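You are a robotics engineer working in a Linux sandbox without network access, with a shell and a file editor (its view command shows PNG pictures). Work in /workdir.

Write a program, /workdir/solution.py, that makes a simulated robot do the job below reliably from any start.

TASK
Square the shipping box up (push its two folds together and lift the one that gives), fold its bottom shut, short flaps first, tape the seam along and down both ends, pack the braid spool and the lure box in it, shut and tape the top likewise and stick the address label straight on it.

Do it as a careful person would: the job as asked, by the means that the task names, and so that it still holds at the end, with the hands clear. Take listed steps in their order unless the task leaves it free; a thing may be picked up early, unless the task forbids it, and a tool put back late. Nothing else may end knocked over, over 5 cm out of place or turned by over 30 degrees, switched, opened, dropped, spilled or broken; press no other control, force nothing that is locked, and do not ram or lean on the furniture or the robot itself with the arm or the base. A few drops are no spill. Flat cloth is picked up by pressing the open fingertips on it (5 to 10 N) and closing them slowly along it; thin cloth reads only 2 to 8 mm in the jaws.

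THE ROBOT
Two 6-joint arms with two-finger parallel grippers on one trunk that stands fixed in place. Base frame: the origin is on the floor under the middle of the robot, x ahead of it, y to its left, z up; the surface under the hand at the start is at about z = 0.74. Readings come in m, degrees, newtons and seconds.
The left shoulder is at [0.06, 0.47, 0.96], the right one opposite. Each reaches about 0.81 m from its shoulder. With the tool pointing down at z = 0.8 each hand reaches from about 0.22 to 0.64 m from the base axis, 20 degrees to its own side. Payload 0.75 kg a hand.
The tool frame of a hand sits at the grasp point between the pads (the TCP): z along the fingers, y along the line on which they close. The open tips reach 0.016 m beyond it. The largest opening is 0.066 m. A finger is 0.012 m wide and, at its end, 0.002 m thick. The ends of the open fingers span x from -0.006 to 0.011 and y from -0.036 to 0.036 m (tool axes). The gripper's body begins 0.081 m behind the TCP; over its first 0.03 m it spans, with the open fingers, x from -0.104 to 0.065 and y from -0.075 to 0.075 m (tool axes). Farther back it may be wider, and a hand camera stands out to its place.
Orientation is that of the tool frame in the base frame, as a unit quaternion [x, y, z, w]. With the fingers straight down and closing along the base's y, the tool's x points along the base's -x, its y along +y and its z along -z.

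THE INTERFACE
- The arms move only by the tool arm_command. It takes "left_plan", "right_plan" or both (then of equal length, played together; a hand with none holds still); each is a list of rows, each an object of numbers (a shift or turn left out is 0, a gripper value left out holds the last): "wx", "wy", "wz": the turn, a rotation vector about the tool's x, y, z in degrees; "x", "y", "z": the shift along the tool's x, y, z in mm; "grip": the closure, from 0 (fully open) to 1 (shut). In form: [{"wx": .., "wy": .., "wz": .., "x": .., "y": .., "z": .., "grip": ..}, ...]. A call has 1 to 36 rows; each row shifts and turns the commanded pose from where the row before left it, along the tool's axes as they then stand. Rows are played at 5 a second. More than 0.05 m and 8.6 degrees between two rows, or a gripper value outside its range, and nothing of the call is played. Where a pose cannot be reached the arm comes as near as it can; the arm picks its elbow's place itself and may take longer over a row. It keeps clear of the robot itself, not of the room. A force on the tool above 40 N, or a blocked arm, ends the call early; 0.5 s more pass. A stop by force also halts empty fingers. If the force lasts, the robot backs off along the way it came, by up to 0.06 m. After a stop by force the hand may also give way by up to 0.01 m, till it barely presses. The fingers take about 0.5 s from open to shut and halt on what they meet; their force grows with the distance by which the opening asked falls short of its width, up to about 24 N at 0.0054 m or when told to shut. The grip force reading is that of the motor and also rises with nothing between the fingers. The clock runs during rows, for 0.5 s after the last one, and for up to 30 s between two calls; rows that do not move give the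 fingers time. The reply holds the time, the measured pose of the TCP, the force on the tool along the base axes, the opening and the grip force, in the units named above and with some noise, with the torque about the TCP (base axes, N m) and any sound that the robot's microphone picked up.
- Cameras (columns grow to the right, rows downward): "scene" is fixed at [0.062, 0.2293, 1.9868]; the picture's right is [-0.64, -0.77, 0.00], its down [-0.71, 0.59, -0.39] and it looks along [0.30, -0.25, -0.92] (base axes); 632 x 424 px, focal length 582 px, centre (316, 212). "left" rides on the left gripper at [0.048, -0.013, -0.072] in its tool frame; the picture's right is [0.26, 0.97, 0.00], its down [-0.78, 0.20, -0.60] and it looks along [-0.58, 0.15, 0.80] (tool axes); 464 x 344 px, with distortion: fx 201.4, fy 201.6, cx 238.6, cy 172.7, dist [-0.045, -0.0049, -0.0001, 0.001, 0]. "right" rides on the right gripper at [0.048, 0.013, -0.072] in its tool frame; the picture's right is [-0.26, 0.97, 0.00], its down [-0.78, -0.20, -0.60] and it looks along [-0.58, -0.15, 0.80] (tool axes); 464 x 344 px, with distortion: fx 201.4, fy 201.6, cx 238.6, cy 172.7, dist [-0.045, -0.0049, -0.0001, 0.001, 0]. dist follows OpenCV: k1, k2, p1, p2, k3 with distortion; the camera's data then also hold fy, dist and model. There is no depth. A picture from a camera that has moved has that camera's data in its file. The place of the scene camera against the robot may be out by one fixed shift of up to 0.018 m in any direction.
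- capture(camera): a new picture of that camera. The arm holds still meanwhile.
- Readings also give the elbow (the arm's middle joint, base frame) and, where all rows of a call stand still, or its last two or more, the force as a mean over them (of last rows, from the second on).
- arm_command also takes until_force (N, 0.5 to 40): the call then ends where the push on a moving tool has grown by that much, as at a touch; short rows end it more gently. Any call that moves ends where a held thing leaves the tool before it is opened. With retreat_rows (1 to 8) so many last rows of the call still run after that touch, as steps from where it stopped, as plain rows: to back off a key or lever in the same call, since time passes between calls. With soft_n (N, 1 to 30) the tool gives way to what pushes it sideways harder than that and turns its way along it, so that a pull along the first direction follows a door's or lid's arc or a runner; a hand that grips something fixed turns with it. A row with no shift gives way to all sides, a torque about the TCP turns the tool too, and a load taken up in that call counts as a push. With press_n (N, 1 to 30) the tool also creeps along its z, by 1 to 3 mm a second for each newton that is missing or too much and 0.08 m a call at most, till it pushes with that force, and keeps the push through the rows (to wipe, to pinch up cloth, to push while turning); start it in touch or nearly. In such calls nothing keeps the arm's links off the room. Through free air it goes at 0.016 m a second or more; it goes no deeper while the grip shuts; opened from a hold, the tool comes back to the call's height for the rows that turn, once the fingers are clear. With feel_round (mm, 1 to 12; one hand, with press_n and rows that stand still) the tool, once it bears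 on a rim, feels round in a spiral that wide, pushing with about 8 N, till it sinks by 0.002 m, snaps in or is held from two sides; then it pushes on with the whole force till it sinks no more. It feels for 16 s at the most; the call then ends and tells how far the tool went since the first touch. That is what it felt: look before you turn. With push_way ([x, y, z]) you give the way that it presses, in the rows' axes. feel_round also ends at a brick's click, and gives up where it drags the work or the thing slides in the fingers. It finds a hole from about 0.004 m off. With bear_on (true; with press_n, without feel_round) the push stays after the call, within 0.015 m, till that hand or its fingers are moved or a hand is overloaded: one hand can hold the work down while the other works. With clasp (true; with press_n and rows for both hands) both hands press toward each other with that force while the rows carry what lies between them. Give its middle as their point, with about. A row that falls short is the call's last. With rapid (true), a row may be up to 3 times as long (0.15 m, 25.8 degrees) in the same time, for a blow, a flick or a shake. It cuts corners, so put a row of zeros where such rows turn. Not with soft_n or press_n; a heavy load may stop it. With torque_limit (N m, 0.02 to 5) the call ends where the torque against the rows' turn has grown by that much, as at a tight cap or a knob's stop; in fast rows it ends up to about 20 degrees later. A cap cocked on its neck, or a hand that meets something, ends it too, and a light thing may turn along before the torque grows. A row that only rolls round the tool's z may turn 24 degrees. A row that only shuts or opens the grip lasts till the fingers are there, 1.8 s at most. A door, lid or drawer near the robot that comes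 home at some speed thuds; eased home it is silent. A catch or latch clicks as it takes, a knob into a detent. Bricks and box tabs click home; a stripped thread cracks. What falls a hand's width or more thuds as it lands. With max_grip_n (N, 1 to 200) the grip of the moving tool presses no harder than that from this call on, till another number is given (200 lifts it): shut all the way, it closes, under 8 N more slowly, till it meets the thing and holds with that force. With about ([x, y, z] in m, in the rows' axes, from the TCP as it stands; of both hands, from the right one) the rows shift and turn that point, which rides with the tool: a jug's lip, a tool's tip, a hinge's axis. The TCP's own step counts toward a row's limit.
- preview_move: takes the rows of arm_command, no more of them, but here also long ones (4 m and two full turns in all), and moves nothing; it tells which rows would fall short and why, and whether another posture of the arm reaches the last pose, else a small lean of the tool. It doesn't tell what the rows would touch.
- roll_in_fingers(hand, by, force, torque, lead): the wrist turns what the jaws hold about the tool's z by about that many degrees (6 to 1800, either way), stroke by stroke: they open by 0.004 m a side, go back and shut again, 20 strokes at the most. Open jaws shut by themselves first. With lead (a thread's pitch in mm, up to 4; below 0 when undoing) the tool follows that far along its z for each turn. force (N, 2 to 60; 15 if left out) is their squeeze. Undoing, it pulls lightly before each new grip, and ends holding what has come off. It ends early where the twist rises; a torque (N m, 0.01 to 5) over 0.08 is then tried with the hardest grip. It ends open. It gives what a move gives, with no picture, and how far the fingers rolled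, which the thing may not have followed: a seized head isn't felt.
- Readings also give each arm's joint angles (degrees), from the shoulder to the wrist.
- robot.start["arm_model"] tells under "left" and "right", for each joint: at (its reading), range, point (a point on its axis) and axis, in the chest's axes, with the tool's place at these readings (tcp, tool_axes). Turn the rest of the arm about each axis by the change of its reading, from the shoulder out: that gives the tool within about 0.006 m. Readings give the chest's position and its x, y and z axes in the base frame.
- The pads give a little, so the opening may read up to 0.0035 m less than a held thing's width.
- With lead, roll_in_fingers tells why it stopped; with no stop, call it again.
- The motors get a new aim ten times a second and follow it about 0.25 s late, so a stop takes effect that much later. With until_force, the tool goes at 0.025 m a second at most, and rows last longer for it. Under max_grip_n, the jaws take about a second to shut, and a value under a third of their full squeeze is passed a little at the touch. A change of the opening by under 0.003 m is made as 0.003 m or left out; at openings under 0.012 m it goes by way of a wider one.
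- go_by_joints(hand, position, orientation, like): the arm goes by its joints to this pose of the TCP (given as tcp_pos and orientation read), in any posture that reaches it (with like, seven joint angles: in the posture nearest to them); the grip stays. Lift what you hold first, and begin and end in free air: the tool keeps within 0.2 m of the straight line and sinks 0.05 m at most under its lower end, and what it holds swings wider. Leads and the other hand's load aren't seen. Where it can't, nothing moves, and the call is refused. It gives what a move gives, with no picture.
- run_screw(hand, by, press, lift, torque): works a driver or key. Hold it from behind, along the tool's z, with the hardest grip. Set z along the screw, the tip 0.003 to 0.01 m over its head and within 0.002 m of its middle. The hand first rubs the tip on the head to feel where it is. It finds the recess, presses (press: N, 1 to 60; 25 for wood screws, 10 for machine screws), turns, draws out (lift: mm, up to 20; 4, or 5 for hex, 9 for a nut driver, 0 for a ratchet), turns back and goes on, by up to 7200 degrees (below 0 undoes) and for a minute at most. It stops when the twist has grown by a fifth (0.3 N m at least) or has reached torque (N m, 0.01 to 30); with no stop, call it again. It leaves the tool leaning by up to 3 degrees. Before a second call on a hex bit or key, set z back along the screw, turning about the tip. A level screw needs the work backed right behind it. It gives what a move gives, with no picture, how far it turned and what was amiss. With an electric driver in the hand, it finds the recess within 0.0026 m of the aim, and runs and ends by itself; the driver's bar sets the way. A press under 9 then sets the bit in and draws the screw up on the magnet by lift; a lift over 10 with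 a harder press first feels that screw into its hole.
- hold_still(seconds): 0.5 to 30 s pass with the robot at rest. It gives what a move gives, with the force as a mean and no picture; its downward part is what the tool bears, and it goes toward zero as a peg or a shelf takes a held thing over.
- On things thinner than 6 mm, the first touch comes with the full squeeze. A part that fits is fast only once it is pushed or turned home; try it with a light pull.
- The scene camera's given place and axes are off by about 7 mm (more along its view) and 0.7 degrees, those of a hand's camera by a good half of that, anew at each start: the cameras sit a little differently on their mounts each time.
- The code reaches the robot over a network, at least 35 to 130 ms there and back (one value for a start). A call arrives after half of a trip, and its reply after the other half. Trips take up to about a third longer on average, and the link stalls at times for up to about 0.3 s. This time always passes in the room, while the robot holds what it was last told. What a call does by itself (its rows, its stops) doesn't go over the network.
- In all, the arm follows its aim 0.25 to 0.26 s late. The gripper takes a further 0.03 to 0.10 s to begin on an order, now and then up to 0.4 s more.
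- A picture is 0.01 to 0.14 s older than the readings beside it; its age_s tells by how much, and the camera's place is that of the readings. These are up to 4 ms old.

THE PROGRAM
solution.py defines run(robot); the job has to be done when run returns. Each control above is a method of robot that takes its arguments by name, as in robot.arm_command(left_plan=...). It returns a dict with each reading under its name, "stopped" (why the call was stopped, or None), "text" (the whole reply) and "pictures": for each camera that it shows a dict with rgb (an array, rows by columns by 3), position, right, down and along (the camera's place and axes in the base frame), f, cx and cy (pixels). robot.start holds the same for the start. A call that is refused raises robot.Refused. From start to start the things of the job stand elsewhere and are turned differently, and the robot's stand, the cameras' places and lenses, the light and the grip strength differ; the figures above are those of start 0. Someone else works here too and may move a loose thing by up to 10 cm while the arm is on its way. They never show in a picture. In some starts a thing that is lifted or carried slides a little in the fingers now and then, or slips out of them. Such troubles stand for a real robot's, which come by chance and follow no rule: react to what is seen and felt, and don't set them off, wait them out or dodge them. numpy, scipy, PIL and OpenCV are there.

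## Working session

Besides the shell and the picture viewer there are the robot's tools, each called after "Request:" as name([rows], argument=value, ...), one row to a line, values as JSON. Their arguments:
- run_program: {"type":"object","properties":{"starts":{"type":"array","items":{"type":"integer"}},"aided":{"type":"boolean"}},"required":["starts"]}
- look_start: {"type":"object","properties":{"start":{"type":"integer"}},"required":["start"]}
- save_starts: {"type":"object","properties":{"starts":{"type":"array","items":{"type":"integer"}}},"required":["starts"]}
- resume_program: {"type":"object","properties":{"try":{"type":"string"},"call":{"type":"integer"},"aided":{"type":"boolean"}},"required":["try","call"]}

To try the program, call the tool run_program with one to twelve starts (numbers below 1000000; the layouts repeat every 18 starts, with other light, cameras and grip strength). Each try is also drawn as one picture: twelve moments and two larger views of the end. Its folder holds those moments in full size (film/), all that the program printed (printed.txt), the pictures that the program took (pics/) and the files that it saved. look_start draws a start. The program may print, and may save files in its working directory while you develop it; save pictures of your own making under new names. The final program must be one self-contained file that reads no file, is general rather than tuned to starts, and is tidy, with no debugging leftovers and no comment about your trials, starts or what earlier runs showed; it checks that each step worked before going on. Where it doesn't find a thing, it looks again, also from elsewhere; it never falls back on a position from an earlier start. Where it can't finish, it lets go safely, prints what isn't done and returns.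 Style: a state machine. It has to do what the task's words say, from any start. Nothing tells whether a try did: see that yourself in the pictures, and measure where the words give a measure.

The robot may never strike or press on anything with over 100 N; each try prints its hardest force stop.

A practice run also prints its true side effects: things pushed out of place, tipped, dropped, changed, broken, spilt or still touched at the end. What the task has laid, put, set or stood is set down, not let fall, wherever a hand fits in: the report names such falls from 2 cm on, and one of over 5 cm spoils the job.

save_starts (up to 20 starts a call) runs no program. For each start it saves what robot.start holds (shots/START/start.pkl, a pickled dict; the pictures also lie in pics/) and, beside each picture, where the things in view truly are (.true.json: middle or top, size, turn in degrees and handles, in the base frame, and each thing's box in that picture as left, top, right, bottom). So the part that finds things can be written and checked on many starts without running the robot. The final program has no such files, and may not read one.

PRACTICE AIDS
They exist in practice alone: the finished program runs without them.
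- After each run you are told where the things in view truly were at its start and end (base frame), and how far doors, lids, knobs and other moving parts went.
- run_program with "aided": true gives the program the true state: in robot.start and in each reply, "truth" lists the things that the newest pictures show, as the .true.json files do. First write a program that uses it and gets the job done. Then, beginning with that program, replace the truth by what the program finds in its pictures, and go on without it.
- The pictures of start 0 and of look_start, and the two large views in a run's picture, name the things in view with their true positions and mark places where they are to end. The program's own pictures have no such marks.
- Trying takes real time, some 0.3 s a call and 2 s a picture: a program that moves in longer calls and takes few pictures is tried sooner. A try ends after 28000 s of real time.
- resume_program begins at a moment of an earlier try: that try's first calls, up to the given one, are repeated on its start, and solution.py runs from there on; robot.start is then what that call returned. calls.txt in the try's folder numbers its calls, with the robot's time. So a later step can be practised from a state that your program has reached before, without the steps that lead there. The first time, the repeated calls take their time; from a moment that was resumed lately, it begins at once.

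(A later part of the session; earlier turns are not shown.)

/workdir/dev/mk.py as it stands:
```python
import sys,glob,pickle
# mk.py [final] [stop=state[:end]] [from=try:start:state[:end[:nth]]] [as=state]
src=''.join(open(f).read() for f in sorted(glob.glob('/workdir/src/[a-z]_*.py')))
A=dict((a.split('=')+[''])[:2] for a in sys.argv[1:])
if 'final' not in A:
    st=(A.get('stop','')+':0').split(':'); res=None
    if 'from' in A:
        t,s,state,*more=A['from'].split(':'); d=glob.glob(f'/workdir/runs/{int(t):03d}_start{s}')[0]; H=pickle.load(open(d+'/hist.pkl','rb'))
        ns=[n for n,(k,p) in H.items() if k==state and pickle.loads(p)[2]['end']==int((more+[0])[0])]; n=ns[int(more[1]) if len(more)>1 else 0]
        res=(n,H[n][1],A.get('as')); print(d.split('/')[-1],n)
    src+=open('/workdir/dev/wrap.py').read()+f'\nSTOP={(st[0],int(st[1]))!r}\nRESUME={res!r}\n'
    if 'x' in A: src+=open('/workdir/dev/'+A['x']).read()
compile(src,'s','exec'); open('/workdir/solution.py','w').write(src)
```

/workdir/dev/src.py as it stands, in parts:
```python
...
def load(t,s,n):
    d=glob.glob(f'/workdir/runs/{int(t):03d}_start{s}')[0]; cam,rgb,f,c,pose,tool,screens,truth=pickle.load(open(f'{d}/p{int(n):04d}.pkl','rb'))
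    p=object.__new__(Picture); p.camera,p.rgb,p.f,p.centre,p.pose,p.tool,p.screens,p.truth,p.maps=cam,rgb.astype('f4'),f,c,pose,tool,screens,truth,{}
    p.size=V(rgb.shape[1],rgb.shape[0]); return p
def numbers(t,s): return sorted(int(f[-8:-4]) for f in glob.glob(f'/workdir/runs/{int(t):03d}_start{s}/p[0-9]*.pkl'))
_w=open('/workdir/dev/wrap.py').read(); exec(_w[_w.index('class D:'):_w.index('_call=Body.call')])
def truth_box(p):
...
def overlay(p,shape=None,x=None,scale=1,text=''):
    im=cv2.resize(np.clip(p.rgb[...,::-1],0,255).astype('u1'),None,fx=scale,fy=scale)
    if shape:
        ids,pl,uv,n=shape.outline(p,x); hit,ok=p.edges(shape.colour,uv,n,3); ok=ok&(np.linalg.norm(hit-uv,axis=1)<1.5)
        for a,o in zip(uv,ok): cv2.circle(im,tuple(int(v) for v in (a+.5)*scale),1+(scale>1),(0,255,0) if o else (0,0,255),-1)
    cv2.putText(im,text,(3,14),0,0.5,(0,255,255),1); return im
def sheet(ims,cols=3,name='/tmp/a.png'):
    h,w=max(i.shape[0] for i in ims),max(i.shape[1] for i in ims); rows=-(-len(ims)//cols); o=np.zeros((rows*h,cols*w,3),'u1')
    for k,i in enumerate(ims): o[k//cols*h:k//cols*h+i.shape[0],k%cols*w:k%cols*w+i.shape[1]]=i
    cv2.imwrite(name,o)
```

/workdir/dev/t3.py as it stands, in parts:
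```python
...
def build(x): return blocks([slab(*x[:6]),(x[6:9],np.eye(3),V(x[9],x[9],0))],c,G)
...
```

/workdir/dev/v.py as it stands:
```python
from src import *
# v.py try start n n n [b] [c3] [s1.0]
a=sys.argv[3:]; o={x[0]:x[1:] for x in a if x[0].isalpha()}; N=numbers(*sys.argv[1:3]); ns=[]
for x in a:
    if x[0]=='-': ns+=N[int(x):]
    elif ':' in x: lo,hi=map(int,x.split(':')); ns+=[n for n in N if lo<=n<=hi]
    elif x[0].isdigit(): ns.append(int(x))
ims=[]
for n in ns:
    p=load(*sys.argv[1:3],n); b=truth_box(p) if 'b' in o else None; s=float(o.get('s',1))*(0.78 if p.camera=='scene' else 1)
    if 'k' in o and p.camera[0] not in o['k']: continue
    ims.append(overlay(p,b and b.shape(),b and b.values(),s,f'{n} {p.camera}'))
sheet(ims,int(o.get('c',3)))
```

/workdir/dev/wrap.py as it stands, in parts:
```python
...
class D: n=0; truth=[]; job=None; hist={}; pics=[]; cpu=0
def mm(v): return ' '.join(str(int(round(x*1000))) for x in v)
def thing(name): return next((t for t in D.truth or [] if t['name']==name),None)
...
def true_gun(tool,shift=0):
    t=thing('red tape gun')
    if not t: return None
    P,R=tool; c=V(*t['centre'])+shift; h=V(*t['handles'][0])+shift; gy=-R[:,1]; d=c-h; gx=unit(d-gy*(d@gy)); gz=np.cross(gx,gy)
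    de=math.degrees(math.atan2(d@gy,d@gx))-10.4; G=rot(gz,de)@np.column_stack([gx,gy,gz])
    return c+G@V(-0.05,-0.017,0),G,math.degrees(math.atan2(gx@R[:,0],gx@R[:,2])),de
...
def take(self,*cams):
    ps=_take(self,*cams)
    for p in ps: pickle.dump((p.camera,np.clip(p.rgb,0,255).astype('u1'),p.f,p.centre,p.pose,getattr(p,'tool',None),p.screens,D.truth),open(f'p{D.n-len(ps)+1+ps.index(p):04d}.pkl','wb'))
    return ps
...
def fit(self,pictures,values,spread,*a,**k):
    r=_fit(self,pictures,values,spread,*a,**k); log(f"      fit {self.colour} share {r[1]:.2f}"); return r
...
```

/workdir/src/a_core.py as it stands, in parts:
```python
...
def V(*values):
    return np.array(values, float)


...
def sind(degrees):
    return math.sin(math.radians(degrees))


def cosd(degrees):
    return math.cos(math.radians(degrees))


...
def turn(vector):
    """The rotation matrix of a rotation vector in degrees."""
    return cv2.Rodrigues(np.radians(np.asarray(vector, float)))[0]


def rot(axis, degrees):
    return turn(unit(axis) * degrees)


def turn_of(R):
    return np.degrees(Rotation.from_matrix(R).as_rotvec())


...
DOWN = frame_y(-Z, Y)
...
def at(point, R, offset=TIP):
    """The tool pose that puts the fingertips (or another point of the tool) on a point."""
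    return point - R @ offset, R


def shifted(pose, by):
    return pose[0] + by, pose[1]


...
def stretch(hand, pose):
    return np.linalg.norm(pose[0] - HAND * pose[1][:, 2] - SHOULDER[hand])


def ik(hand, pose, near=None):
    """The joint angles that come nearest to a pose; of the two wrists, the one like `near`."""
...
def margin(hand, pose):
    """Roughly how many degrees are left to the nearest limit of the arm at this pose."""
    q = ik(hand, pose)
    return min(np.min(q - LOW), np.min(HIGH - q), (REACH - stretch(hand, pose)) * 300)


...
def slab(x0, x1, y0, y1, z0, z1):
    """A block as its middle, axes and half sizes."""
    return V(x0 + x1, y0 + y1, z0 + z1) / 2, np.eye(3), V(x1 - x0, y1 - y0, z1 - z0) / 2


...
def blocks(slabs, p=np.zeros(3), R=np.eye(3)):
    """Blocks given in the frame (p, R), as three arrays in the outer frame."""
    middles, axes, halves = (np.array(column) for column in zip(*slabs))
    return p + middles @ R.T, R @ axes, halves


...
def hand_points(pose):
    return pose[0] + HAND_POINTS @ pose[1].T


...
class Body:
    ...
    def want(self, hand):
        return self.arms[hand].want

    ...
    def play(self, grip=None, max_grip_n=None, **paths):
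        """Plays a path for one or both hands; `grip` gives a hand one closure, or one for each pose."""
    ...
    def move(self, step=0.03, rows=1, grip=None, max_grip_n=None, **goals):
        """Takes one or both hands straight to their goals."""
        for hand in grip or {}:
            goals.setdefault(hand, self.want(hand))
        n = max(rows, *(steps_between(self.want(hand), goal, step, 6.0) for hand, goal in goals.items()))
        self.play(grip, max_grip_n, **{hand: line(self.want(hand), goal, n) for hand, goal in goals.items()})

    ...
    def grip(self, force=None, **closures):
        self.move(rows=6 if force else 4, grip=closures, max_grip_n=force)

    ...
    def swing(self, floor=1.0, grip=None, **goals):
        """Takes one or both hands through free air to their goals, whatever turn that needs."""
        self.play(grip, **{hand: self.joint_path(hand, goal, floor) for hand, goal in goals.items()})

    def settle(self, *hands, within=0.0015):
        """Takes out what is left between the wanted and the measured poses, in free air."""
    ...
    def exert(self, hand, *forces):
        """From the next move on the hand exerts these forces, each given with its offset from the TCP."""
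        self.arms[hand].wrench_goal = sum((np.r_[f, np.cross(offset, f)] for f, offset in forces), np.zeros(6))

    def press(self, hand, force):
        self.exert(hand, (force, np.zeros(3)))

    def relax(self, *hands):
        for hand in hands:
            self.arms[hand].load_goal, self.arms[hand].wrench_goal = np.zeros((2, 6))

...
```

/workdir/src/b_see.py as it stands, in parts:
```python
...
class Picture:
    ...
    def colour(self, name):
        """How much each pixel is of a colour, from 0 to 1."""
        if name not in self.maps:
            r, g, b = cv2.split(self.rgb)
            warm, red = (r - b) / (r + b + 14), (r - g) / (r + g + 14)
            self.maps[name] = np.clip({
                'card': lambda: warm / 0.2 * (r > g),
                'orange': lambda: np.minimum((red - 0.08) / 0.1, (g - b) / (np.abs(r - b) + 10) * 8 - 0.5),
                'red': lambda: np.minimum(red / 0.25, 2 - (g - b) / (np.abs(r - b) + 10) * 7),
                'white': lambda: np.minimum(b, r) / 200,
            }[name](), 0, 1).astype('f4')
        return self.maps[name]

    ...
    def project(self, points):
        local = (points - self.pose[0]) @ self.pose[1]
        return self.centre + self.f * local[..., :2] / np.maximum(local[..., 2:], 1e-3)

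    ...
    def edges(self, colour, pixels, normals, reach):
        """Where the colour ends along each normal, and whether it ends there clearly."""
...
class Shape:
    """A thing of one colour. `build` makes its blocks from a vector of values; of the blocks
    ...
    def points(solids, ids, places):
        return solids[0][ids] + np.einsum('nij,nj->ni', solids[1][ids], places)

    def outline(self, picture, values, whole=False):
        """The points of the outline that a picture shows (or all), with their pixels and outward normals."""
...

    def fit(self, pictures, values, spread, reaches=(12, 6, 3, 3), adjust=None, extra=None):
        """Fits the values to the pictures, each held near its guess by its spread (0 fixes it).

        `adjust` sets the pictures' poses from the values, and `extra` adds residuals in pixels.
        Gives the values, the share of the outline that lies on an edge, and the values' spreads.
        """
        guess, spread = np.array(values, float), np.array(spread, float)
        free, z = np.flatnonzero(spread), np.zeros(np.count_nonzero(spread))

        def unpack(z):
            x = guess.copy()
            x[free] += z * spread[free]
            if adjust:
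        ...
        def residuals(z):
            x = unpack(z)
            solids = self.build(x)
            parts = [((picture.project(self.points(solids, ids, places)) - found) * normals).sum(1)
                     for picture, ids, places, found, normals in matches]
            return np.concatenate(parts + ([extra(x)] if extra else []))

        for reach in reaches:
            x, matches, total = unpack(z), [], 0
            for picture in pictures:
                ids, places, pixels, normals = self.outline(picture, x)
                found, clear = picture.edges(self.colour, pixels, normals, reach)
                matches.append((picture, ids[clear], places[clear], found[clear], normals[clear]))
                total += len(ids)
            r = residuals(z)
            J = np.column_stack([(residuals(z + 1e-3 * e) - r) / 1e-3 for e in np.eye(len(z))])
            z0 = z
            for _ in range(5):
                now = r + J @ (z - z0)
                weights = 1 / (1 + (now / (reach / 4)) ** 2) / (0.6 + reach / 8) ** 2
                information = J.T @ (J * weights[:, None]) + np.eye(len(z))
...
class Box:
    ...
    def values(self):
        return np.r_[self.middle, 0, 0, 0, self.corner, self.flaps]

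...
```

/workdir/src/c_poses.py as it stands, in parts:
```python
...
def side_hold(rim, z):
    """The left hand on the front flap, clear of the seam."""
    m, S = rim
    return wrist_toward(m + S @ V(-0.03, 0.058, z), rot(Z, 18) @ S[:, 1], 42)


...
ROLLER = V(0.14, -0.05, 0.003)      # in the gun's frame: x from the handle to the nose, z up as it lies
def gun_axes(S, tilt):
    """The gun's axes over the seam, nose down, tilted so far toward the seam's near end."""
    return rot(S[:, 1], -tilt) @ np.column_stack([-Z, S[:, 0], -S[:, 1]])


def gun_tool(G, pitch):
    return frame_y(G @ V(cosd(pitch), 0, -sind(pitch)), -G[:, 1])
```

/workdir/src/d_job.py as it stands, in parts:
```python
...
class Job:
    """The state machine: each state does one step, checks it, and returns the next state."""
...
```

Request:
resume_program(try="073_start0", call=145, aided=true)

```text
start 0: the program ran to its end; ended at 373 s after 24 calls; force stops 0; side effects: order carton back bottom is still touched; order carton front bottom is still touched; order gun is still touched; picture: runs/075_start0/film.png
truly, at the start (base frame, m): shipping box middle [0.4, -0.09, 0.742], turned -90.0 degrees; braid spool middle [0.358, 0.067, 0.76], turned -87.0 degrees; shipping box inside top [0.355, -0.09, 0.828], turned -90.0 degrees; lure box middle [0.29, 0.14, 0.757], turned -87.0 degrees; address label middle [0.52, 0.14, 0.815], turned -90.0 degrees; shipping box front bottom flap middle [0.306, -0.09, 0.742], turned to 0.0 degrees (shut 90.0, open 0.0); shipping box left bottom flap middle [0.31, -0.055, 0.749], turned to 0.0 degrees (shut 90.0, open 0.0); shipping box back bottom flap middle [0.306, -0.26, 0.752], turned to 0.0 degrees (shut 90.0, open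 0.0); shipping box left wall middle [0.4, -0.055, 0.749], turned to 2.0 degrees (shut 90.0, open 0.0); shipping box back wall middle [0.4, -0.26, 0.752], turned to 178.0 degrees (shut 90.0, open 0.0); shipping box front top flap middle [0.494, -0.09, 0.742], turned to 0.0 degrees (shut 90.0, open 0.0); shipping box left top flap middle [0.49, -0.055, 0.749], turned to 0.0 degrees (shut 90.0, open 0.0); shipping box back top flap middle [0.494, -0.26, 0.752], turned to 0.0 degrees (shut 90.0, open 0.0); label feeder middle [0.546, 0.14, 0.777], turned -90.0 degrees; red tape gun middle [0.414, -0.491, 0.769], turned 10.0 degrees; leaflet middle [0.734, -0.175, 0.873], turned -90.0 degrees
truly, at the end (base frame, m): shipping box middle [0.446, -0.032, 0.876], turned 145.0 degrees; braid spool middle [0.358, 0.068, 0.76], turned -87.0 degrees; shipping box inside top [0.396, -0.103, 0.921], turned 145.0 degrees; lure box middle [0.29, 0.14, 0.757], turned -87.0 degrees; address label middle [0.52, 0.14, 0.815], turned -90.0 degrees; shipping box front bottom flap middle [0.421, -0.068, 0.927], turned to 90.3 degrees (shut 90.0, open 0.0); shipping box back bottom flap middle [0.366, -0.135, 0.927], turned to 90.3 degrees (shut 90.0, open 0.0); shipping box left bottom flap middle [0.459, -0.146, 0.923], turned to 90.0 degrees (shut 90.0, open 0.0); red tape gun middle [0.572, -0.251, 1.1], turned 54.0 degrees; shipping box right bottom flap middle [0.328, -0.057, 0.923], turned to 90.0 degrees (shut 90.0, open 0.0); shipping box back wall middle [0.341, -0.17, 0.876], turned to 92.3 degrees (shut 90.0, open 0.0); shipping box right wall middle [0.294, -0.031, 0.876], turned to 87.7 degrees (shut 90.0, open 0.0); shipping box right top flap middle [0.294, -0.031, 0.787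], turned to 0.0 degrees (shut 90.0, open 0.0); label feeder middle [0.546, 0.14, 0.777], turned -90.0 degrees; leaflet middle [0.734, -0.175, 0.873], turned -90.0 degrees
truly, parts that move: shipping box front bottom flap turns from 90 (shut) to 0 (open) degrees: 0 at the start, 0 to 90.3 on the way, 90.3 at the end; shipping box left bottom flap turns from 90 (shut) to 0 (open) degrees: 0 at the start, 0 to 90 on the way, 90 at the end; shipping box back bottom flap turns from 90 (shut) to 0 (open) degrees: 0 at the start, 0 to 90.3 on the way, 90.3 at the end; shipping box left wall turns from 90 (shut) to 0 (open) degrees: 2 at the start, 2 to 87.7 on the way, 87.7 at the end; shipping box back wall turns from 90 (shut) to 0 (open) degrees: 178 at the start, 92.3 to 178 on the way, 92.3 at the end; shipping box front top flap turns from 90 (shut) to 0 (open) degrees: 0 at the start, 0 to 0 on the way, 0 at the end; shipping box left top flap turns from 90 (shut) to 0 (open) degrees: 0 at the start, -0.1 to 0 on the way, -0.1 at the end; shipping box back top flap turns from 90 (shut) to 0 (open) degrees: 0 at the start, 0 to 3.3 on the way, 3.3 at the end
```

```bash
cd /workdir; W=150 dev/L 75 0 | head -40
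```

```text
== exp end 0 at call 145 cpu 0
#146 t331 |r 421 -336 1024 e 21 134 74 F 7 2 1 w65.6 g0 || 394 -101 876 yaw -35 up -1.00 c88 [90 90 90 90 ? -0 3 0]
#147 t338 |r 400 -467 950 e 0 3 0 F 7 0 2 w65.6 g0
#149 t340 |r 365 -515 838 e 0 0 1 F 1 1 2 w65.6 g0
#150 t341 |r 367 -515 767 e 1 0 0 F 1 1 2 w65.6 g0
#151 t345 |r 366 -515 766 e 0 -1 -1 F 2 -1 2 w22.0 g10 GUN -4 -2 -3 psi 90 de -0
#152 t348 |r 390 -509 863 e -2 1 -2 F 0 -1 -8 w22.0 g8 GUN 6 -2 -5 psi 58 de 0
#154 t350 |r 390 -510 863 e -1 1 -1 F -1 -1 -8 w21.9 g24 GUN 6 -2 -5 psi 59 de 0 || 394 -101 876 yaw -35 up -1.00 c88 [90 90 90 90 ? ? 3 0]
#155 t351 |r 390 -510 863 e -1 1 -1 F -1 -0 -7 w21.9 g23 GUN 6 -2 -5 psi 58 de 0
#156 t353 |r 391 -509 884 e -1 1 -1 F -0 -1 -7 w21.9 g24 GUN 8 -2 -5 psi 50 de 0
#157 t354 |r 391 -509 905 e 0 1 0 F 0 1 -7 w22.0 g24 GUN 10 -2 -2 psi 41 de 0 Q 357 -255 -162 tilt 31 off 28
#158 t355 |r 391 -509 923 e -1 1 -1 F 1 -0 -9 w21.9 g24 GUN 10 -2 -2 psi 40 de -0 Q 356 -258 -146 tilt 30 off 27
#159 t356 |r 390 -509 943 e -1 1 -1 F 0 -0 -8 w21.9 g24 GUN 11 -2 -2 psi 40 de -0 Q 356 -258 -126 tilt 30 off 27
#160 t360
#161 t361 |r 399 -479 1049 e -1 1 -1 F -0 -0 -8 w21.9 g23 GUN 10 -2 -2 psi 40 de 0 Q 344 -228 -20 tilt 30 off 27
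[ -2.  -4.  97.   0.  87. 168.] [ 11.   6.  85.  50.  50. -62.]
#163 t363 |r 436 -429 1055 e -1 2 0 F -6 -0 -6 w21.9 g24 GUN 10 0 -2 psi 40 de 0 Q 258 -77 20 tilt -2 off 53 || 394 -101 876 yaw -35 up -1.00 c88 [90 
#164 t366 |r 469 -380 1071 e 0 2 2 F -4 -0 -5 w21.9 g23 GUN 10 0 -1 psi 40 de 0 Q 153 -16 63 tilt -42 off 46
#165 t368 |r 497 -334 1091 e 0 0 0 F -7 -2 -7 w21.9 g24 GUN 8 1 -1 psi 40 de 0 Q 93 -19 66 tilt -45 off 26
#166 t370 |r 522 -291 1119 e 0 1 1 F -7 -1 -6 w21.9 g24 GUN 8 0 -1 psi 40 de 0 Q 103 -16 45 tilt -28 off 16
#167 t372 |r 543 -255 1149 e 0 1 2 F -6 -2 -6 w21.9 g24 GUN 9 0 -1 psi 40 de 0 Q 172 19 37 tilt -3 off 19
#168 t373 |r 545 -250 1154 e 0 1 3 F -6 -2 -5 w21.9 g24 GUN 9 1 -1 psi 40 de 0 Q 183 27 40 tilt 0 off 20
```

```bash
cd /workdir/dev; cat > t5.py <<'E'
from src import *
path=[(0.17,0.03,-20),(0.17,-0.02,-20),(0.15,-0.05,-20),(0.119,-0.05,-20),(0.119,-0.01,0),(0.119,0.02,0),(0.08,0.015,0),(0.04,0.015,10),(0,0.015,18),(-0.04,0.015,24),(-0.09,0.015,30),(-0.115,0.015,40),(-0.145,0.01,50),(-0.148,-0.025,58),(-0.13,-0.06,60),(-0.17,-0.055,55),(-0.19,0,35),(-0.22,0.065,15)]
for psi in(35,42,65):
  for wx in(0.39,0.42):
    for z in(0.927,0.844):
        m=V(wx,-0.115,z); S=rot(Z,-35); o=[]; lo=9
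        for a,h,t in path:
            G=gun_axes(S,t); R=gun_tool(G,psi); P=(m+S@V(a,0,h)-G@V(0.19,-0.033,0.003)-R@V(0.009,0,-0.002),R); o.append(round(margin('right',P))); hp=hand_points(P); lo=min(lo,hp[hp[:,0]<0.21,2].min(initial=9))
        print(psi,wx,z,o,round(lo,3))
m=V(0.39,-0.115,0.927)
for a,h,t in path[::2]:
    G=gun_axes(S,t); R=gun_tool(G,42); P=(m+S@V(a,0,h)-G@V(0.19,-0.033,0.003)-R@V(0.009,0,-0.002),R); print(a,t,ik('right',P).round(),mm(P[0]),round(stretch('right',P),3))
E
python3 t5.py
```

```text
35 0.39 0.927 [-10, -3, 5, 11, 18, 13, 18, 25, 29, 28, 24, 20, 14, 15, 20, 14, 12, 5] 0.955
35 0.39 0.844 [2, 7, 14, 20, 31, 27, 32, 41, 44, 43, 38, 31, 22, 20, 24, 18, 23, 21] 0.872
35 0.42 0.927 [-17, -11, -3, 3, 11, 6, 12, 20, 25, 26, 23, 20, 14, 16, 21, 15, 13, 5] 0.955
35 0.42 0.844 [-6, -1, 5, 12, 24, 20, 26, 35, 39, 40, 36, 31, 23, 21, 25, 20, 23, 20] 0.872
42 0.39 0.927 [-3, 4, 12, 17, 25, 19, 25, 32, 36, 36, 32, 27, 21, 22, 27, 21, 19, 12] 0.956
42 0.39 0.844 [8, 13, 20, 26, 38, 33, 39, 48, 51, 50, 45, 39, 30, 27, 29, 25, 30, 28] 0.873
42 0.42 0.927 [-11, -4, 3, 9, 18, 13, 18, 27, 32, 33, 30, 27, 21, 23, 28, 22, 20, 12] 0.956
42 0.42 0.844 [0, 5, 12, 18, 30, 26, 32, 42, 47, 47, 43, 38, 30, 28, 29, 27, 31, 27] 0.873
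65 0.39 0.927 [18, 24, 32, 38, 45, 40, 46, 55, 58, 59, 55, 51, 44, 45, 46, 44, 43, 35] 0.948
65 0.39 0.844 [28, 32, 38, 44, 57, 53, 60, 62, 58, 59, 62, 60, 50, 40, 36, 36, 52, 50] 0.865
65 0.42 0.927 [10, 16, 23, 30, 38, 33, 40, 49, 54, 56, 53, 50, 45, 46, 46, 45, 43, 35] 0.948
65 0.42 0.844 [19, 23, 30, 36, 49, 46, 52, 62, 62, 61, 64, 60, 51, 41, 36, 37, 53, 50] 0.865
0.17 -20 [  8.  45.  18.  42.  94. -27.] 615 -259 1129 0.609
0.15 -20 [  9.  32.  56.  43.  74. -44.] 599 -248 1049 0.559
0.119 0 [ 24.  12.  75.  24.  58. -38.] 521 -193 1112 0.515
0.08 0 [ 28.   8.  75.  20.  60. -31.] 489 -171 1137 0.515
0 18 [ 56.  -0.  87. -18.  52.   0.] 373 -89 1137 0.479
-0.09 30 [ 80.   7.  83. -44.  64.  23.] 266 -15 1127 0.493
-0.145 50 [ 97.  25.  70. -62.  81.  30.] 173 51 1087 0.529
-0.13 60 [ 99.  34.  78. -70.  80.  40.] 165 56 993 0.507
-0.19 35 [ 94.  21.  68. -51.  77.  31.] 171 52 1105 0.534
```

```bash
cd /workdir/dev; sed -i "s/exec(_w\[_w.index('class D:'):_w.index('_call=Body.call')\])/exec(_w[_w.index('class D:'):_w.index('_call=Body.call')])/" src.py; cat > t4.py <<'E'
from src import *
H=V(-0.05,-0.017,0); RL=ROLLER-H
def rigid(colour,slabs,discs=(),pose=(np.zeros(3),np.eye(3))):
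    p,R=pose
    return Shape(colour,lambda x:blocks(slabs,p+R@x[:3],R@turn((0,0,x[3]))@turn((x[4],x[5],0))),discs,0.006)
ims=[]
for t,n in((74,167),(74,170),(74,174),(75,153),(75,162),(75,169)):
    p=load(t,0,n); D.truth=p.truth; P,R=p.tool; h,Gt,psi,de=true_gun(p.tool,V(-0.006,0.001,0)); Q=h+Gt@RL
    p.screens=blocks([slab(9,10,9,10,9,10)])
    print(n,'psi',round(psi),round(de),mm(R.T@(h-P)))
    for top,side,r in((0.015,0.011,0.036),(0.013,0.012,0.0355)):
        SL=[slab(-0.107,0.022,-side,side,-top,top),(V(0.082,0.0267,0.027),np.eye(3),V(r,r,0))]
        G=R@gun_tool(np.eye(3),42).T; o=P+R@V(0.005,0,0.002)
        sh=rigid('red',SL,(1,),(o,G)); x,share,left=sh.fit([p],np.zeros(6),(0.008,0.001,0.006,3,1,10),(40,24,12,6,3,3))
        G2=G@turn((0,0,x[3]))@turn((x[4],x[5],0)); h2=o+G@x[:3]
        print('   err roller',mm(Gt.T@(h2+G2@RL-Q)),'handle',mm(Gt.T@(h2-h)),turn_of(Gt.T@G2).round(1),round(share,2),left[5].round(2))
    ims.append(overlay(p,sh,x))
sheet(ims,3)
E
python3 t4.py
```

```text
167 psi 58 0 -1 -1 7
   err roller -3 -3 -3 handle -2 -1 -3 [ 0.2 -0.1 -0.4] 0.66 0.74
   err roller 5 1 -20 handle 5 1 -11 [0.1 2.7 0.1] 0.62 0.8
170 psi 37 0 2 -2 3
   err roller -1 -4 3 handle -1 -2 -7 [-0.2 -2.8 -0.7] 0.74 0.67
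   err roller -1 -3 6 handle 0 -1 -8 [ 0.1 -4.3 -0.8] 0.65 0.67
174 psi 33 0 0 1 6
   err roller -2 -2 11 handle 0 1 -6 [ 0.3 -5.1 -1. ] 0.74 0.69
   err roller -1 -1 15 handle 1 2 -8 [ 0.5 -6.9 -1. ] 0.7 0.71
153 psi 58 0 6 -2 -5
   err roller 3 -1 -10 handle 3 0 -8 [-1.4  0.9 -0.3] 0.69 0.85
   err roller 4 -1 -3 handle 4 0 -7 [ 0.3 -1.2 -0.3] 0.75 0.93
162 psi 40 0 10 -2 -2
   err roller 5 -1 -20 handle 6 -1 -7 [0.2 3.9 0.1] 0.7 0.84
   err roller 11 0 -24 handle 11 0 -10 [0.2 4.4 0.1] 0.69 0.83
169 psi 40 0 9 1 -1
   err roller 6 0 4 handle 7 2 -7 [-1.9 -2.9 -0.7] 0.63 0.84
   err roller 7 -1 9 handle 9 3 -7 [ 0.  -4.9 -1.2] 0.73 0.79
```

View /tmp/a.png

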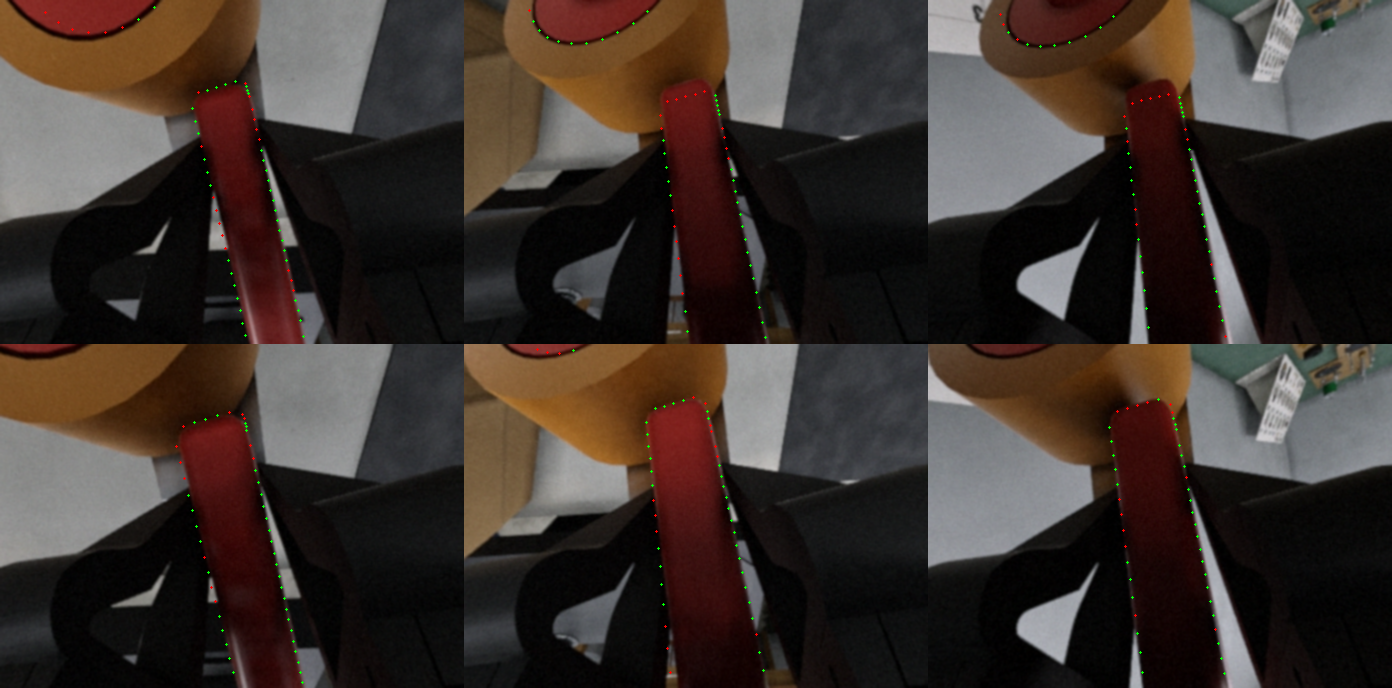

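```bash
cd /workdir; cat > dev/x1.py <<'E'
def exp(self):
    body=self.body; self.dev_shift=V(-0.006,0.001,0)
    body.swing(0.9,right=(V(0.40,-0.47,0.95),rot(Z,-170)@DOWN)); self.eyes.take('right')
    t=thing('red tape gun'); c=V(*t['centre'])+V(-0.006,0.001,0); yaw=t['yaw']
    G=rot(Z,yaw); tip=c+G@V(-0.046,-0.017,-0.018); R=gun_tool(G,90)
    body.swing(0.9,right=at(tip+0.07*Z,R)); body.settle('right')
    body.move(0.015,right=at(tip,R)); body.settle('right')
    body.grip(10,right=1); body.press('right',2*Z)
    body.play(right=[at(tip+G@V(0.191*(1-cosd(a))+0.029*sind(a),0,0.191*sind(a)-0.029*(1-cosd(a))),R) for a in range(3,55,3)])
    body.grip(200,right=1); body.press('right',4*Z)
    body.move(right=(V(0.40,-0.48,1.07),R)); self.eyes.take('right')
    m,S=self.box.rim(); RL=V(0.19,-0.033,0.003)
    def held():
        tool=body.pose('right'); g=true_gun(tool,self.dev_shift); return tool[1].T@(g[0]-tool[0]),gun_tool(np.eye(3),g[2]).T
    h=held(); l=0
    def pose(a,z,tilt):
        G=gun_axes(S,tilt); R=G@h[1].T; return m+S@V(a,l,z)-G@RL-R@h[0],R
    def go(a,z,tilt,F=V(0,0,0),step=0.008,cams=('right',)):
        P=pose(a,z,tilt); G=gun_axes(S,tilt); Q=m+S@V(a,l,z)
        body.exert('right',(S@F,Q-P[0]),(4*Z,Q+G@V(-0.12,0.04,0)-P[0])); body.move(step,3,right=P); self.eyes.take(*cams)
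    ALL=('right','left','scene')
    body.swing(0.9,right=pose(0.15,0.04,0)); go(0.15,0.04,0,cams=ALL); h=held()
    go(0.11,0.04,0,cams=ALL)
    go(0.17,0.02,0,step=0.02); go(0.165,-0.02,-12,cams=ALL); go(0.15,-0.055,-20); W=V(-3.8,0,0)
    go(0.13,-0.055,-20,W); go(0.13,-0.03,-12,W); go(0.13,-0.008,-5,W,cams=ALL)
    go(0.128,0.008,-3,V(-3.5,0,-1)); go(0.12,0.015,0,V(-2,0,-3.5)); D_=V(-1,0,-5); go(0.075,0.013,0,D_,cams=ALL)
    rim=m,S
    body.relax('left'); body.move(left=shifted(body.want('left'),S@V(-0.01,0,0.05))); body.move(left=side_hold(rim,0.03)); body.move(0.01,left=side_hold(rim,-0.008))
    for a,tilt in((0.04,10),(0,18),(-0.04,24),(-0.09,30)): go(a,0.013,tilt,D_,cams=ALL if a in(0,-0.09) else('right',))
    go(-0.115,0.013,40,D_); go(-0.145,0.009,50,V(0,0,-3)); go(-0.148,-0.03,58)
    for z in(-0.03,-0.045,-0.065): go(-0.13,z,60,V(3,0,0))
    go(-0.17,-0.06,55); go(-0.19,-0.01,35); go(-0.22,0.06,15,cams=ALL)
Job.exp=exp
E
python3 dev/mk.py from=73:0:fetch_gun as=exp x=x1.py
```

```text
073_start0 145
```

Request:
resume_program(try="073_start0", call=145, aided=true)

```text
start 0: the program ran to its end; ended at 419 s after 79 calls; force stops 0; side effects: order carton front bottom is still touched; order gun is still touched; picture: runs/076_start0/film.png
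truly, at the start (base frame, m): shipping box middle [0.4, -0.09, 0.742], turned -90.0 degrees; braid spool middle [0.358, 0.067, 0.76], turned -87.0 degrees; shipping box inside top [0.355, -0.09, 0.828], turned -90.0 degrees; lure box middle [0.29, 0.14, 0.757], turned -87.0 degrees; address label middle [0.52, 0.14, 0.815], turned -90.0 degrees; shipping box front bottom flap middle [0.306, -0.09, 0.742], turned to 0.0 degrees (shut 90.0, open 0.0); shipping box left bottom flap middle [0.31, -0.055, 0.749], turned to 0.0 degrees (shut 90.0, open 0.0); shipping box back bottom flap middle [0.306, -0.26, 0.752], turned to 0.0 degrees (shut 90.0, open 0.0); shipping box left wall middle [0.4, -0.055, 0.749], turned to 2.0 degrees (shut 90.0, open 0.0); shipping box back wall middle [0.4, -0.26, 0.752], turned to 178.0 degrees (shut 90.0, open 0.0); shipping box front top flap middle [0.494, -0.09, 0.742], turned to 0.0 degrees (shut 90.0, open 0.0); shipping box left top flap middle [0.49, -0.055, 0.749], turned to 0.0 degrees (shut 90.0, open 0.0); shipping box back top flap middle [0.494, -0.26, 0.752], turned to 0.0 degrees (shut 90.0, open 0.0); label feeder middle [0.546, 0.14, 0.777], turned -90.0 degrees; red tape gun middle [0.414, -0.491, 0.769], turned 10.0 degrees; leaflet middle [0.734, -0.175, 0.873], turned -90.0 degrees
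truly, at the end (base frame, m): shipping box middle [0.43, 0.03, 0.876], turned 114.0 degrees; braid spool middle [0.444, 0.133, 0.76], turned -80.0 degrees; shipping box inside top [0.35, -0.006, 0.92], turned 114.0 degrees; lure box middle [0.296, 0.181, 0.757], turned -71.0 degrees; address label middle [0.52, 0.14, 0.815], turned -90.0 degrees; shipping box left bottom flap middle [0.382, -0.074, 0.922], turned to 90.0 degrees (shut 90.0, open 0.0); shipping box front bottom flap middle [0.39, 0.012, 0.926], turned to 90.3 degrees (shut 90.0, open 0.0); red tape gun middle [0.233, 0.021, 1.136], turned -33.0 degrees; shipping box left wall middle [0.399, -0.114, 0.875], turned to 87.7 degrees (shut 90.0, open 0.0); shipping box right bottom flap middle [0.315, 0.068, 0.922], turned to 90.1 degrees (shut 90.0, open 0.0); shipping box back wall middle [0.269, -0.035, 0.874], turned to 92.3 degrees (shut 90.0, open 0.0); shipping box back bottom flap middle [0.249, -0.044, 0.962], turned to -28.1 degrees (shut 90.0, open 0.0); shipping box right wall middle [0.3, 0.109, 0.875], turned to 87.7 degrees (shut 90.0, open 0.0); shipping box back top flap middle [0.281, -0.03, 0.781], turned to 15.1 degrees (shut 90.0, open 0.0); shipping box right top flap middle [0.302, 0.109, 0.785], turned to 0.1 degrees (shut 90.0, open 0.0); label feeder middle [0.546, 0.14, 0.777], turned -90.0 degrees
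truly, parts that move: shipping box front bottom flap turns from 90 (shut) to 0 (open) degrees: 0 at the start, 0 to 90.3 on the way, 90.3 at the end; shipping box left bottom flap turns from 90 (shut) to 0 (open) degrees: 0 at the start, 0 to 100.2 on the way, 90 at the end; shipping box back bottom flap turns from 90 (shut) to 0 (open) degrees: 0 at the start, -48.6 to 90.3 on the way, -28.1 at the end; shipping box left wall turns from 90 (shut) to 0 (open) degrees: 2 at the start, 2 to 87.8 on the way, 87.7 at the end; shipping box back wall turns from 90 (shut) to 0 (open) degrees: 178 at the start, 92.2 to 178 on the way, 92.3 at the end; shipping box front top flap turns from 90 (shut) to 0 (open) degrees: 0 at the start, -3 to 0 on the way, -2.8 at the end; shipping box left top flap turns from 90 (shut) to 0 (open) degrees: 0 at the start, -0.1 to 0 on the way, -0.1 at the end; shipping box back top flap turns from 90 (shut) to 0 (open) degrees: 0 at the start, 0 to 17.5 on the way, 15.1 at the end
```

```bash
cd /workdir; W=175 dev/L 76 0 | sed 's/ w2[0-9.]* g2[0-9]//' | head -60; cd dev; python3 v.py 76 0 0:999 c5 s0.65 kls
```

```text
== exp end 0 at call 145 cpu 0
#146 t331 |r 421 -335 1025 e 21 135 75 F 5 2 1 w65.6 g0 || 394 -101 876 yaw -35 up -1.00 c88 [90 90 90 90 ? -0 3 0]
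#147 t338 |r 400 -467 950 e 0 3 0 F 7 0 2 w65.6 g0
#149 t340 |r 365 -515 838 e 0 0 1 F 1 1 2 w65.6 g0
#150 t341 |r 367 -515 767 e 1 0 0 F 1 0 2 w65.6 g0
#151 t345 |r 365 -515 766 e 0 -1 -1 F 2 -1 2 w22.0 g10 GUN -4 -2 -3 psi 90 de -0
#152 t350 |r 465 -496 908 e -2 1 -1 F -8 -1 -5 w22.0 g8 GUN 11 -2 -5 psi 42 de -0 Q 411 -200 -154 tilt 32 off 28
#153 t351 |r 465 -496 908 e -1 1 -1 F -8 -0 -4 GUN 11 -2 -5 psi 42 de 0 Q 411 -200 -155 tilt 31 off 28
#154 t353 |r 400 -478 1066 e 0 2 -4 F 0 -1 -8 GUN 10 -2 -5 psi 42 de -0 Q 347 -224 3 tilt 31 off 28
#156 t361 |r 501 -350 1109 e -43 -156 -50 F -9 -2 -9 GUN 10 1 -4 psi 42 de 0 Q 130 -10 76 tilt -40 off 31
#157 t368 |r 542 -190 1163 e -2 4 3 F -9 -4 -9 GUN 8 1 -4 psi 42 de -0 Q 143 6 43 tilt -0 off 1
#158 t369 |r 542 -190 1164 e -2 4 4 F -10 -4 -11 GUN 8 1 -3 psi 41 de 0 Q 144 9 44 tilt -0 off 1
#162 t371 |r 512 -172 1157 e 0 3 -2 F 9 5 -1 GUN 8 1 -3 psi 42 de 0 Q 110 1 37 tilt 0 off -1 || 393 -101 876 yaw -35 up -1.00 c88 [90 90 90 90 ? ? ? 0]
#166 t372 |r 559 -209 1143 e -2 0 4 F -10 -2 -10 GUN 8 1 -3 psi 42 de -0 Q 168 -1 23 tilt -0 off -0
#168 t375 |r 586 -228 1094 e -2 2 5 F -9 -2 -6 GUN 8 0 -3 psi 42 de -0 Q 164 -1 -16 tilt -12 off -0
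#172 t377 |r 592 -232 1046 e -4 3 5 F 0 1 -2 GUN 9 0 -3 psi 41 de -0 Q 147 -1 -52 tilt -20 off -0
#174 t378 |r 573 -216 1036 e -6 8 -5 F 17 0 -3 GUN 9 1 -2 psi 41 de 7 Q 137 -3 -70 tilt -15 off -1
#176 t380 |r 554 -202 1069 e -6 7 -9 F 9 -2 -7 GUN 9 1 -2 psi 42 de 7 Q 136 -5 -46 tilt -7 off -2
    !! None ['heard: rip']
#178 t381 |r 535 -186 1103 e -6 10 -5 F 14 2 -1 GUN 9 2 -2 psi 42 de 7 Q 137 -2 -19 tilt 1 off -2
#182 t383 |r 529 -182 1119 e -5 9 -6 F 8 -1 -6 GUN 9 1 -2 psi 41 de 7 Q 137 -1 -3 tilt 2 off -1
#184 t384 |r 518 -176 1124 e -2 5 -11 F 11 2 0 GUN 9 2 -2 psi 41 de 7 Q 136 -1 0 tilt 6 off -1
#186 t386 |r 490 -163 1122 e 7 -8 -11 F 14 3 -0 GUN 9 2 -2 psi 42 de 7 Q 138 -12 -3 tilt 9 off -2 || 374 -86 876 yaw -35 up -1.00 c88 [90 90 90 90 ? ? ? 0]
    !! None ['heard: rip']
#190 t387 |l 383 -91 977 e 1 -1 -1 F -0 1 -3 w66.0 g0 || 349 -69 876 yaw -36 up -1.00 c88 [60 89 64 89 ? ? ? 0]
#191 t389 |l 400 -28 976 e 0 -2 7 F -7 5 0 w66.0 g0 || 363 -5 877 yaw -58 up -1.00 c88 [56 89 53 89 ? ? ? 0]
#192 t391 |l 401 -30 946 e 1 -5 15 F -1 0 10 w65.3 g0 || 368 -1 877 yaw -60 up -1.00 c88 [90 90 53 90 ? ? ? 0]
#193 t393 |r 427 -116 1124 e 1 -1 -12 F 8 4 -0 GUN 11 2 -2 psi 41 de 1 Q 143 -18 -3 tilt 11 off 2
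#195 t395 |r 371 -78 1132 e -1 -2 -1 F 5 1 0 GUN 8 2 -2 psi 47 de 2 Q 116 -48 13 tilt 21 off 2 || 367 0 876 yaw -60 up -1.00 c88 [90 90 43 90 ? ? ? 0]
#199 t398 |r 320 -40 1126 e -3 1 -4 F -1 -7 -6 GUN 12 4 -1 psi 41 de 7 Q 89 -38 11 tilt 27 off 15 || 372 8 876 yaw -66 up -1.00 c88 [90 90 32 90 ? ? 1 0]
#201 t400 |r 273 -2 1123 e 7 -2 0 F 6 -7 -5 GUN 12 4 -2 psi 41 de 7 Q 55 -52 17 tilt 33 off 18 || 369 6 876 yaw -67 up -1.00 c88 [90 93 16 90 ? ? 3 0]
#205 t403 |r 232 31 1113 e 11 -2 4 F 8 -8 -5 GUN 12 5 -3 psi 41 de 7 Q 30 -54 23 tilt 42 off 22 || 362 3 876 yaw -67 up -1.00 c88 [90 93 9 90 ? ? 8 0]
    !! None ['heard: snap']
#207 t405 |r 182 64 1091 e 9 -2 5 F 6 -9 -5 GUN 12 5 -3 psi 41 de 7 Q 3 -72 25 tilt 53 off 26 || 361 2 876 yaw -67 up -1.00 c88 [90 93 -28 90 ? ? 8 0]
#209 t407 |r 169 77 1043 e 14 -2 16 F 7 -4 2 GUN 11 5 -3 psi 40 de 8 Q 6 -63 8 tilt 65 off 30 || 360 2 876 yaw -67 up -1.00 c88 [90 90 -42 90 -3 ? 9 0]
#211 t408 |r 188 65 1028 e 22 -6 5 F 1 14 -1 GUN 10 5 -4 psi 40 de 8 Q 30 -58 -1 tilt 67 off 27 || 361 2 876 yaw -66 up -1.00 c88 [90 97 -44 90 ? ? 8 0]
#213 t410 |r 189 65 1024 e 23 -6 16 F 1 3 7 GUN 11 5 -4 psi 40 de 8 Q 32 -54 -1 tilt 69 off 28 || 362 2 876 yaw -66 up -1.00 c88 [90 97 -45 90 ? ? 8 0]
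#215 t411 |r 190 66 1010 e 23 -5 23 F 2 5 8 GUN 10 3 -4 psi 41 de 11 Q 35 -50 -3 tilt 73 off 29 || 362 2 876 yaw -66 up -1.00 c88 [90 100 -48 90 ? ? 8 0]
#217 t412 |r 165 85 1023 e 21 -2 17 F 9 -9 2 GUN 10 3 -3 psi 40 de 12 Q -3 -47 -6 tilt 66 off 29 || 346 -4 874 yaw -66 up -1.00 c88 [90 90 -40 90 ? ? 17 0]
#219 t415 |r 182 67 1100 e 10 0 6 F 2 6 -4 GUN 11 4 -1 psi 38 de 9 Q -32 -60 9 tilt 39 off 24 || 346 -4 874 yaw -66 up -1.00 c88 [90 90 -21 90 ? ? 18 0]
#221 t418 |r 203 47 1184 e 2 1 2 F 1 2 -7 GUN 12 3 0 psi 39 de 8 Q -63 -90 62 tilt 19 off 14 || 350 -2 875 yaw -66 up -1.00 c88 [90 90 -28 90 ? ? 15 0]
```

View /tmp/a.png

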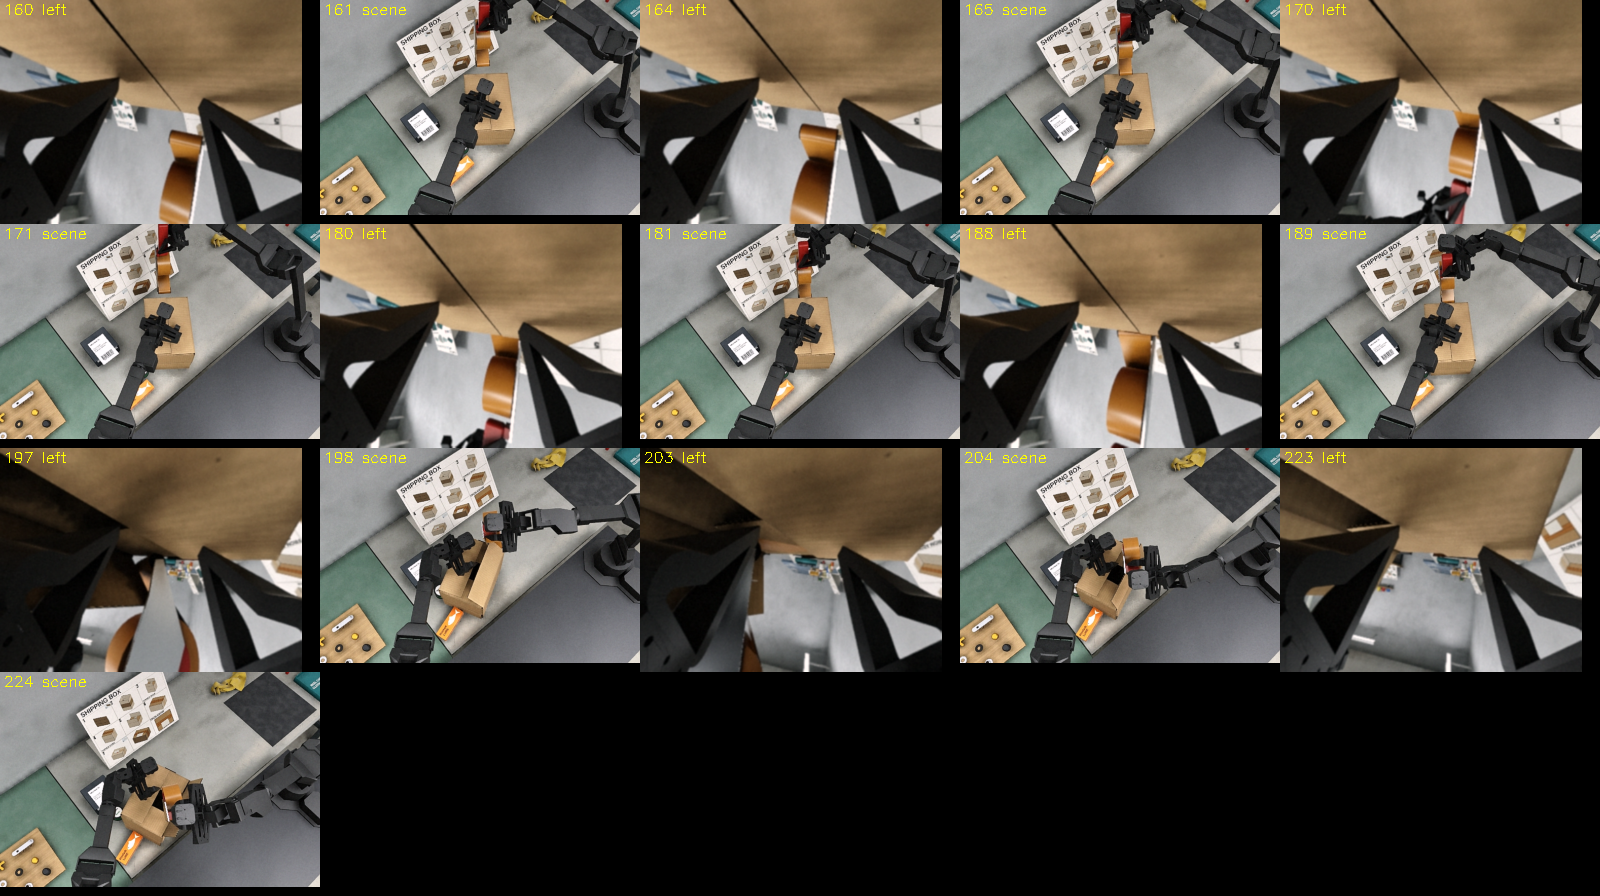

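```bash
cd /workdir; python3 - <<'E'
s=open('src/b_see.py').read()
s=s.replace("""    def fit(self, pictures, values, spread, reaches=(12, 6, 3, 3), adjust=None, extra=None):
        \"\"\"Fits the values to the pictures, each held near its guess by its spread (0 fixes it).

        `adjust` sets the pictures' poses from the values, and `extra` adds residuals in pixels.
""","""    def fit(self, pictures, values, spread, reaches=(12, 6, 3, 3), adjust=None, extra=None, also=()):
        \"\"\"Fits the values to the pictures, each held near its guess by its spread (0 fixes it).

        `adjust` sets the pictures' poses from the values, `extra` adds residuals in pixels, and
        `also` names shapes of other colours that share the values.
""")
s=s.replace("""            solids = self.build(x)
            parts = [((picture.project(self.points(solids, ids, places)) - found) * normals).sum(1)
                     for picture, ids, places, found, normals in matches]""","""            solids = {shape: shape.build(x) for shape in (self, *also)}
            parts = [((picture.project(self.points(solids[shape], ids, places)) - found) * normals).sum(1)
                     for shape, picture, ids, places, found, normals in matches]""")
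s=s.replace("""            for picture in pictures:
                ids, places, pixels, normals = self.outline(picture, x)
                found, clear = picture.edges(self.colour, pixels, normals, reach)
                matches.append((picture, ids[clear]""","""            for shape, picture in itertools.product((self, *also), pictures):
                ids, places, pixels, normals = shape.outline(picture, x)
                found, clear = picture.edges(shape.colour, pixels, normals, reach)
                matches.append((shape, picture, ids[clear]""")
s=s.replace("""                'red': lambda""","""                'tape': lambda: np.minimum((warm - 0.27) / 0.2, (g - b) / (np.abs(r - b) + 10) * 8 - 1),
                'red': lambda""")
open('src/b_see.py','w').write(s)
E
cd dev; cat > t6.py <<'E'
from src import *
ims=[]
for t,n in((76,159),(76,160),(76,169),(76,179),(76,180),(76,187),(74,151),(74,147)):
    p=load(t,0,n); ims+=[overlay(p,scale=.8,text=str(n)),cv2.resize(cv2.cvtColor((p.colour('tape')*255).astype('u1'),cv2.COLOR_GRAY2BGR),None,fx=.8,fy=.8)]
sheet(ims,4)
E
python3 t6.py
```

```text
(no output)
```

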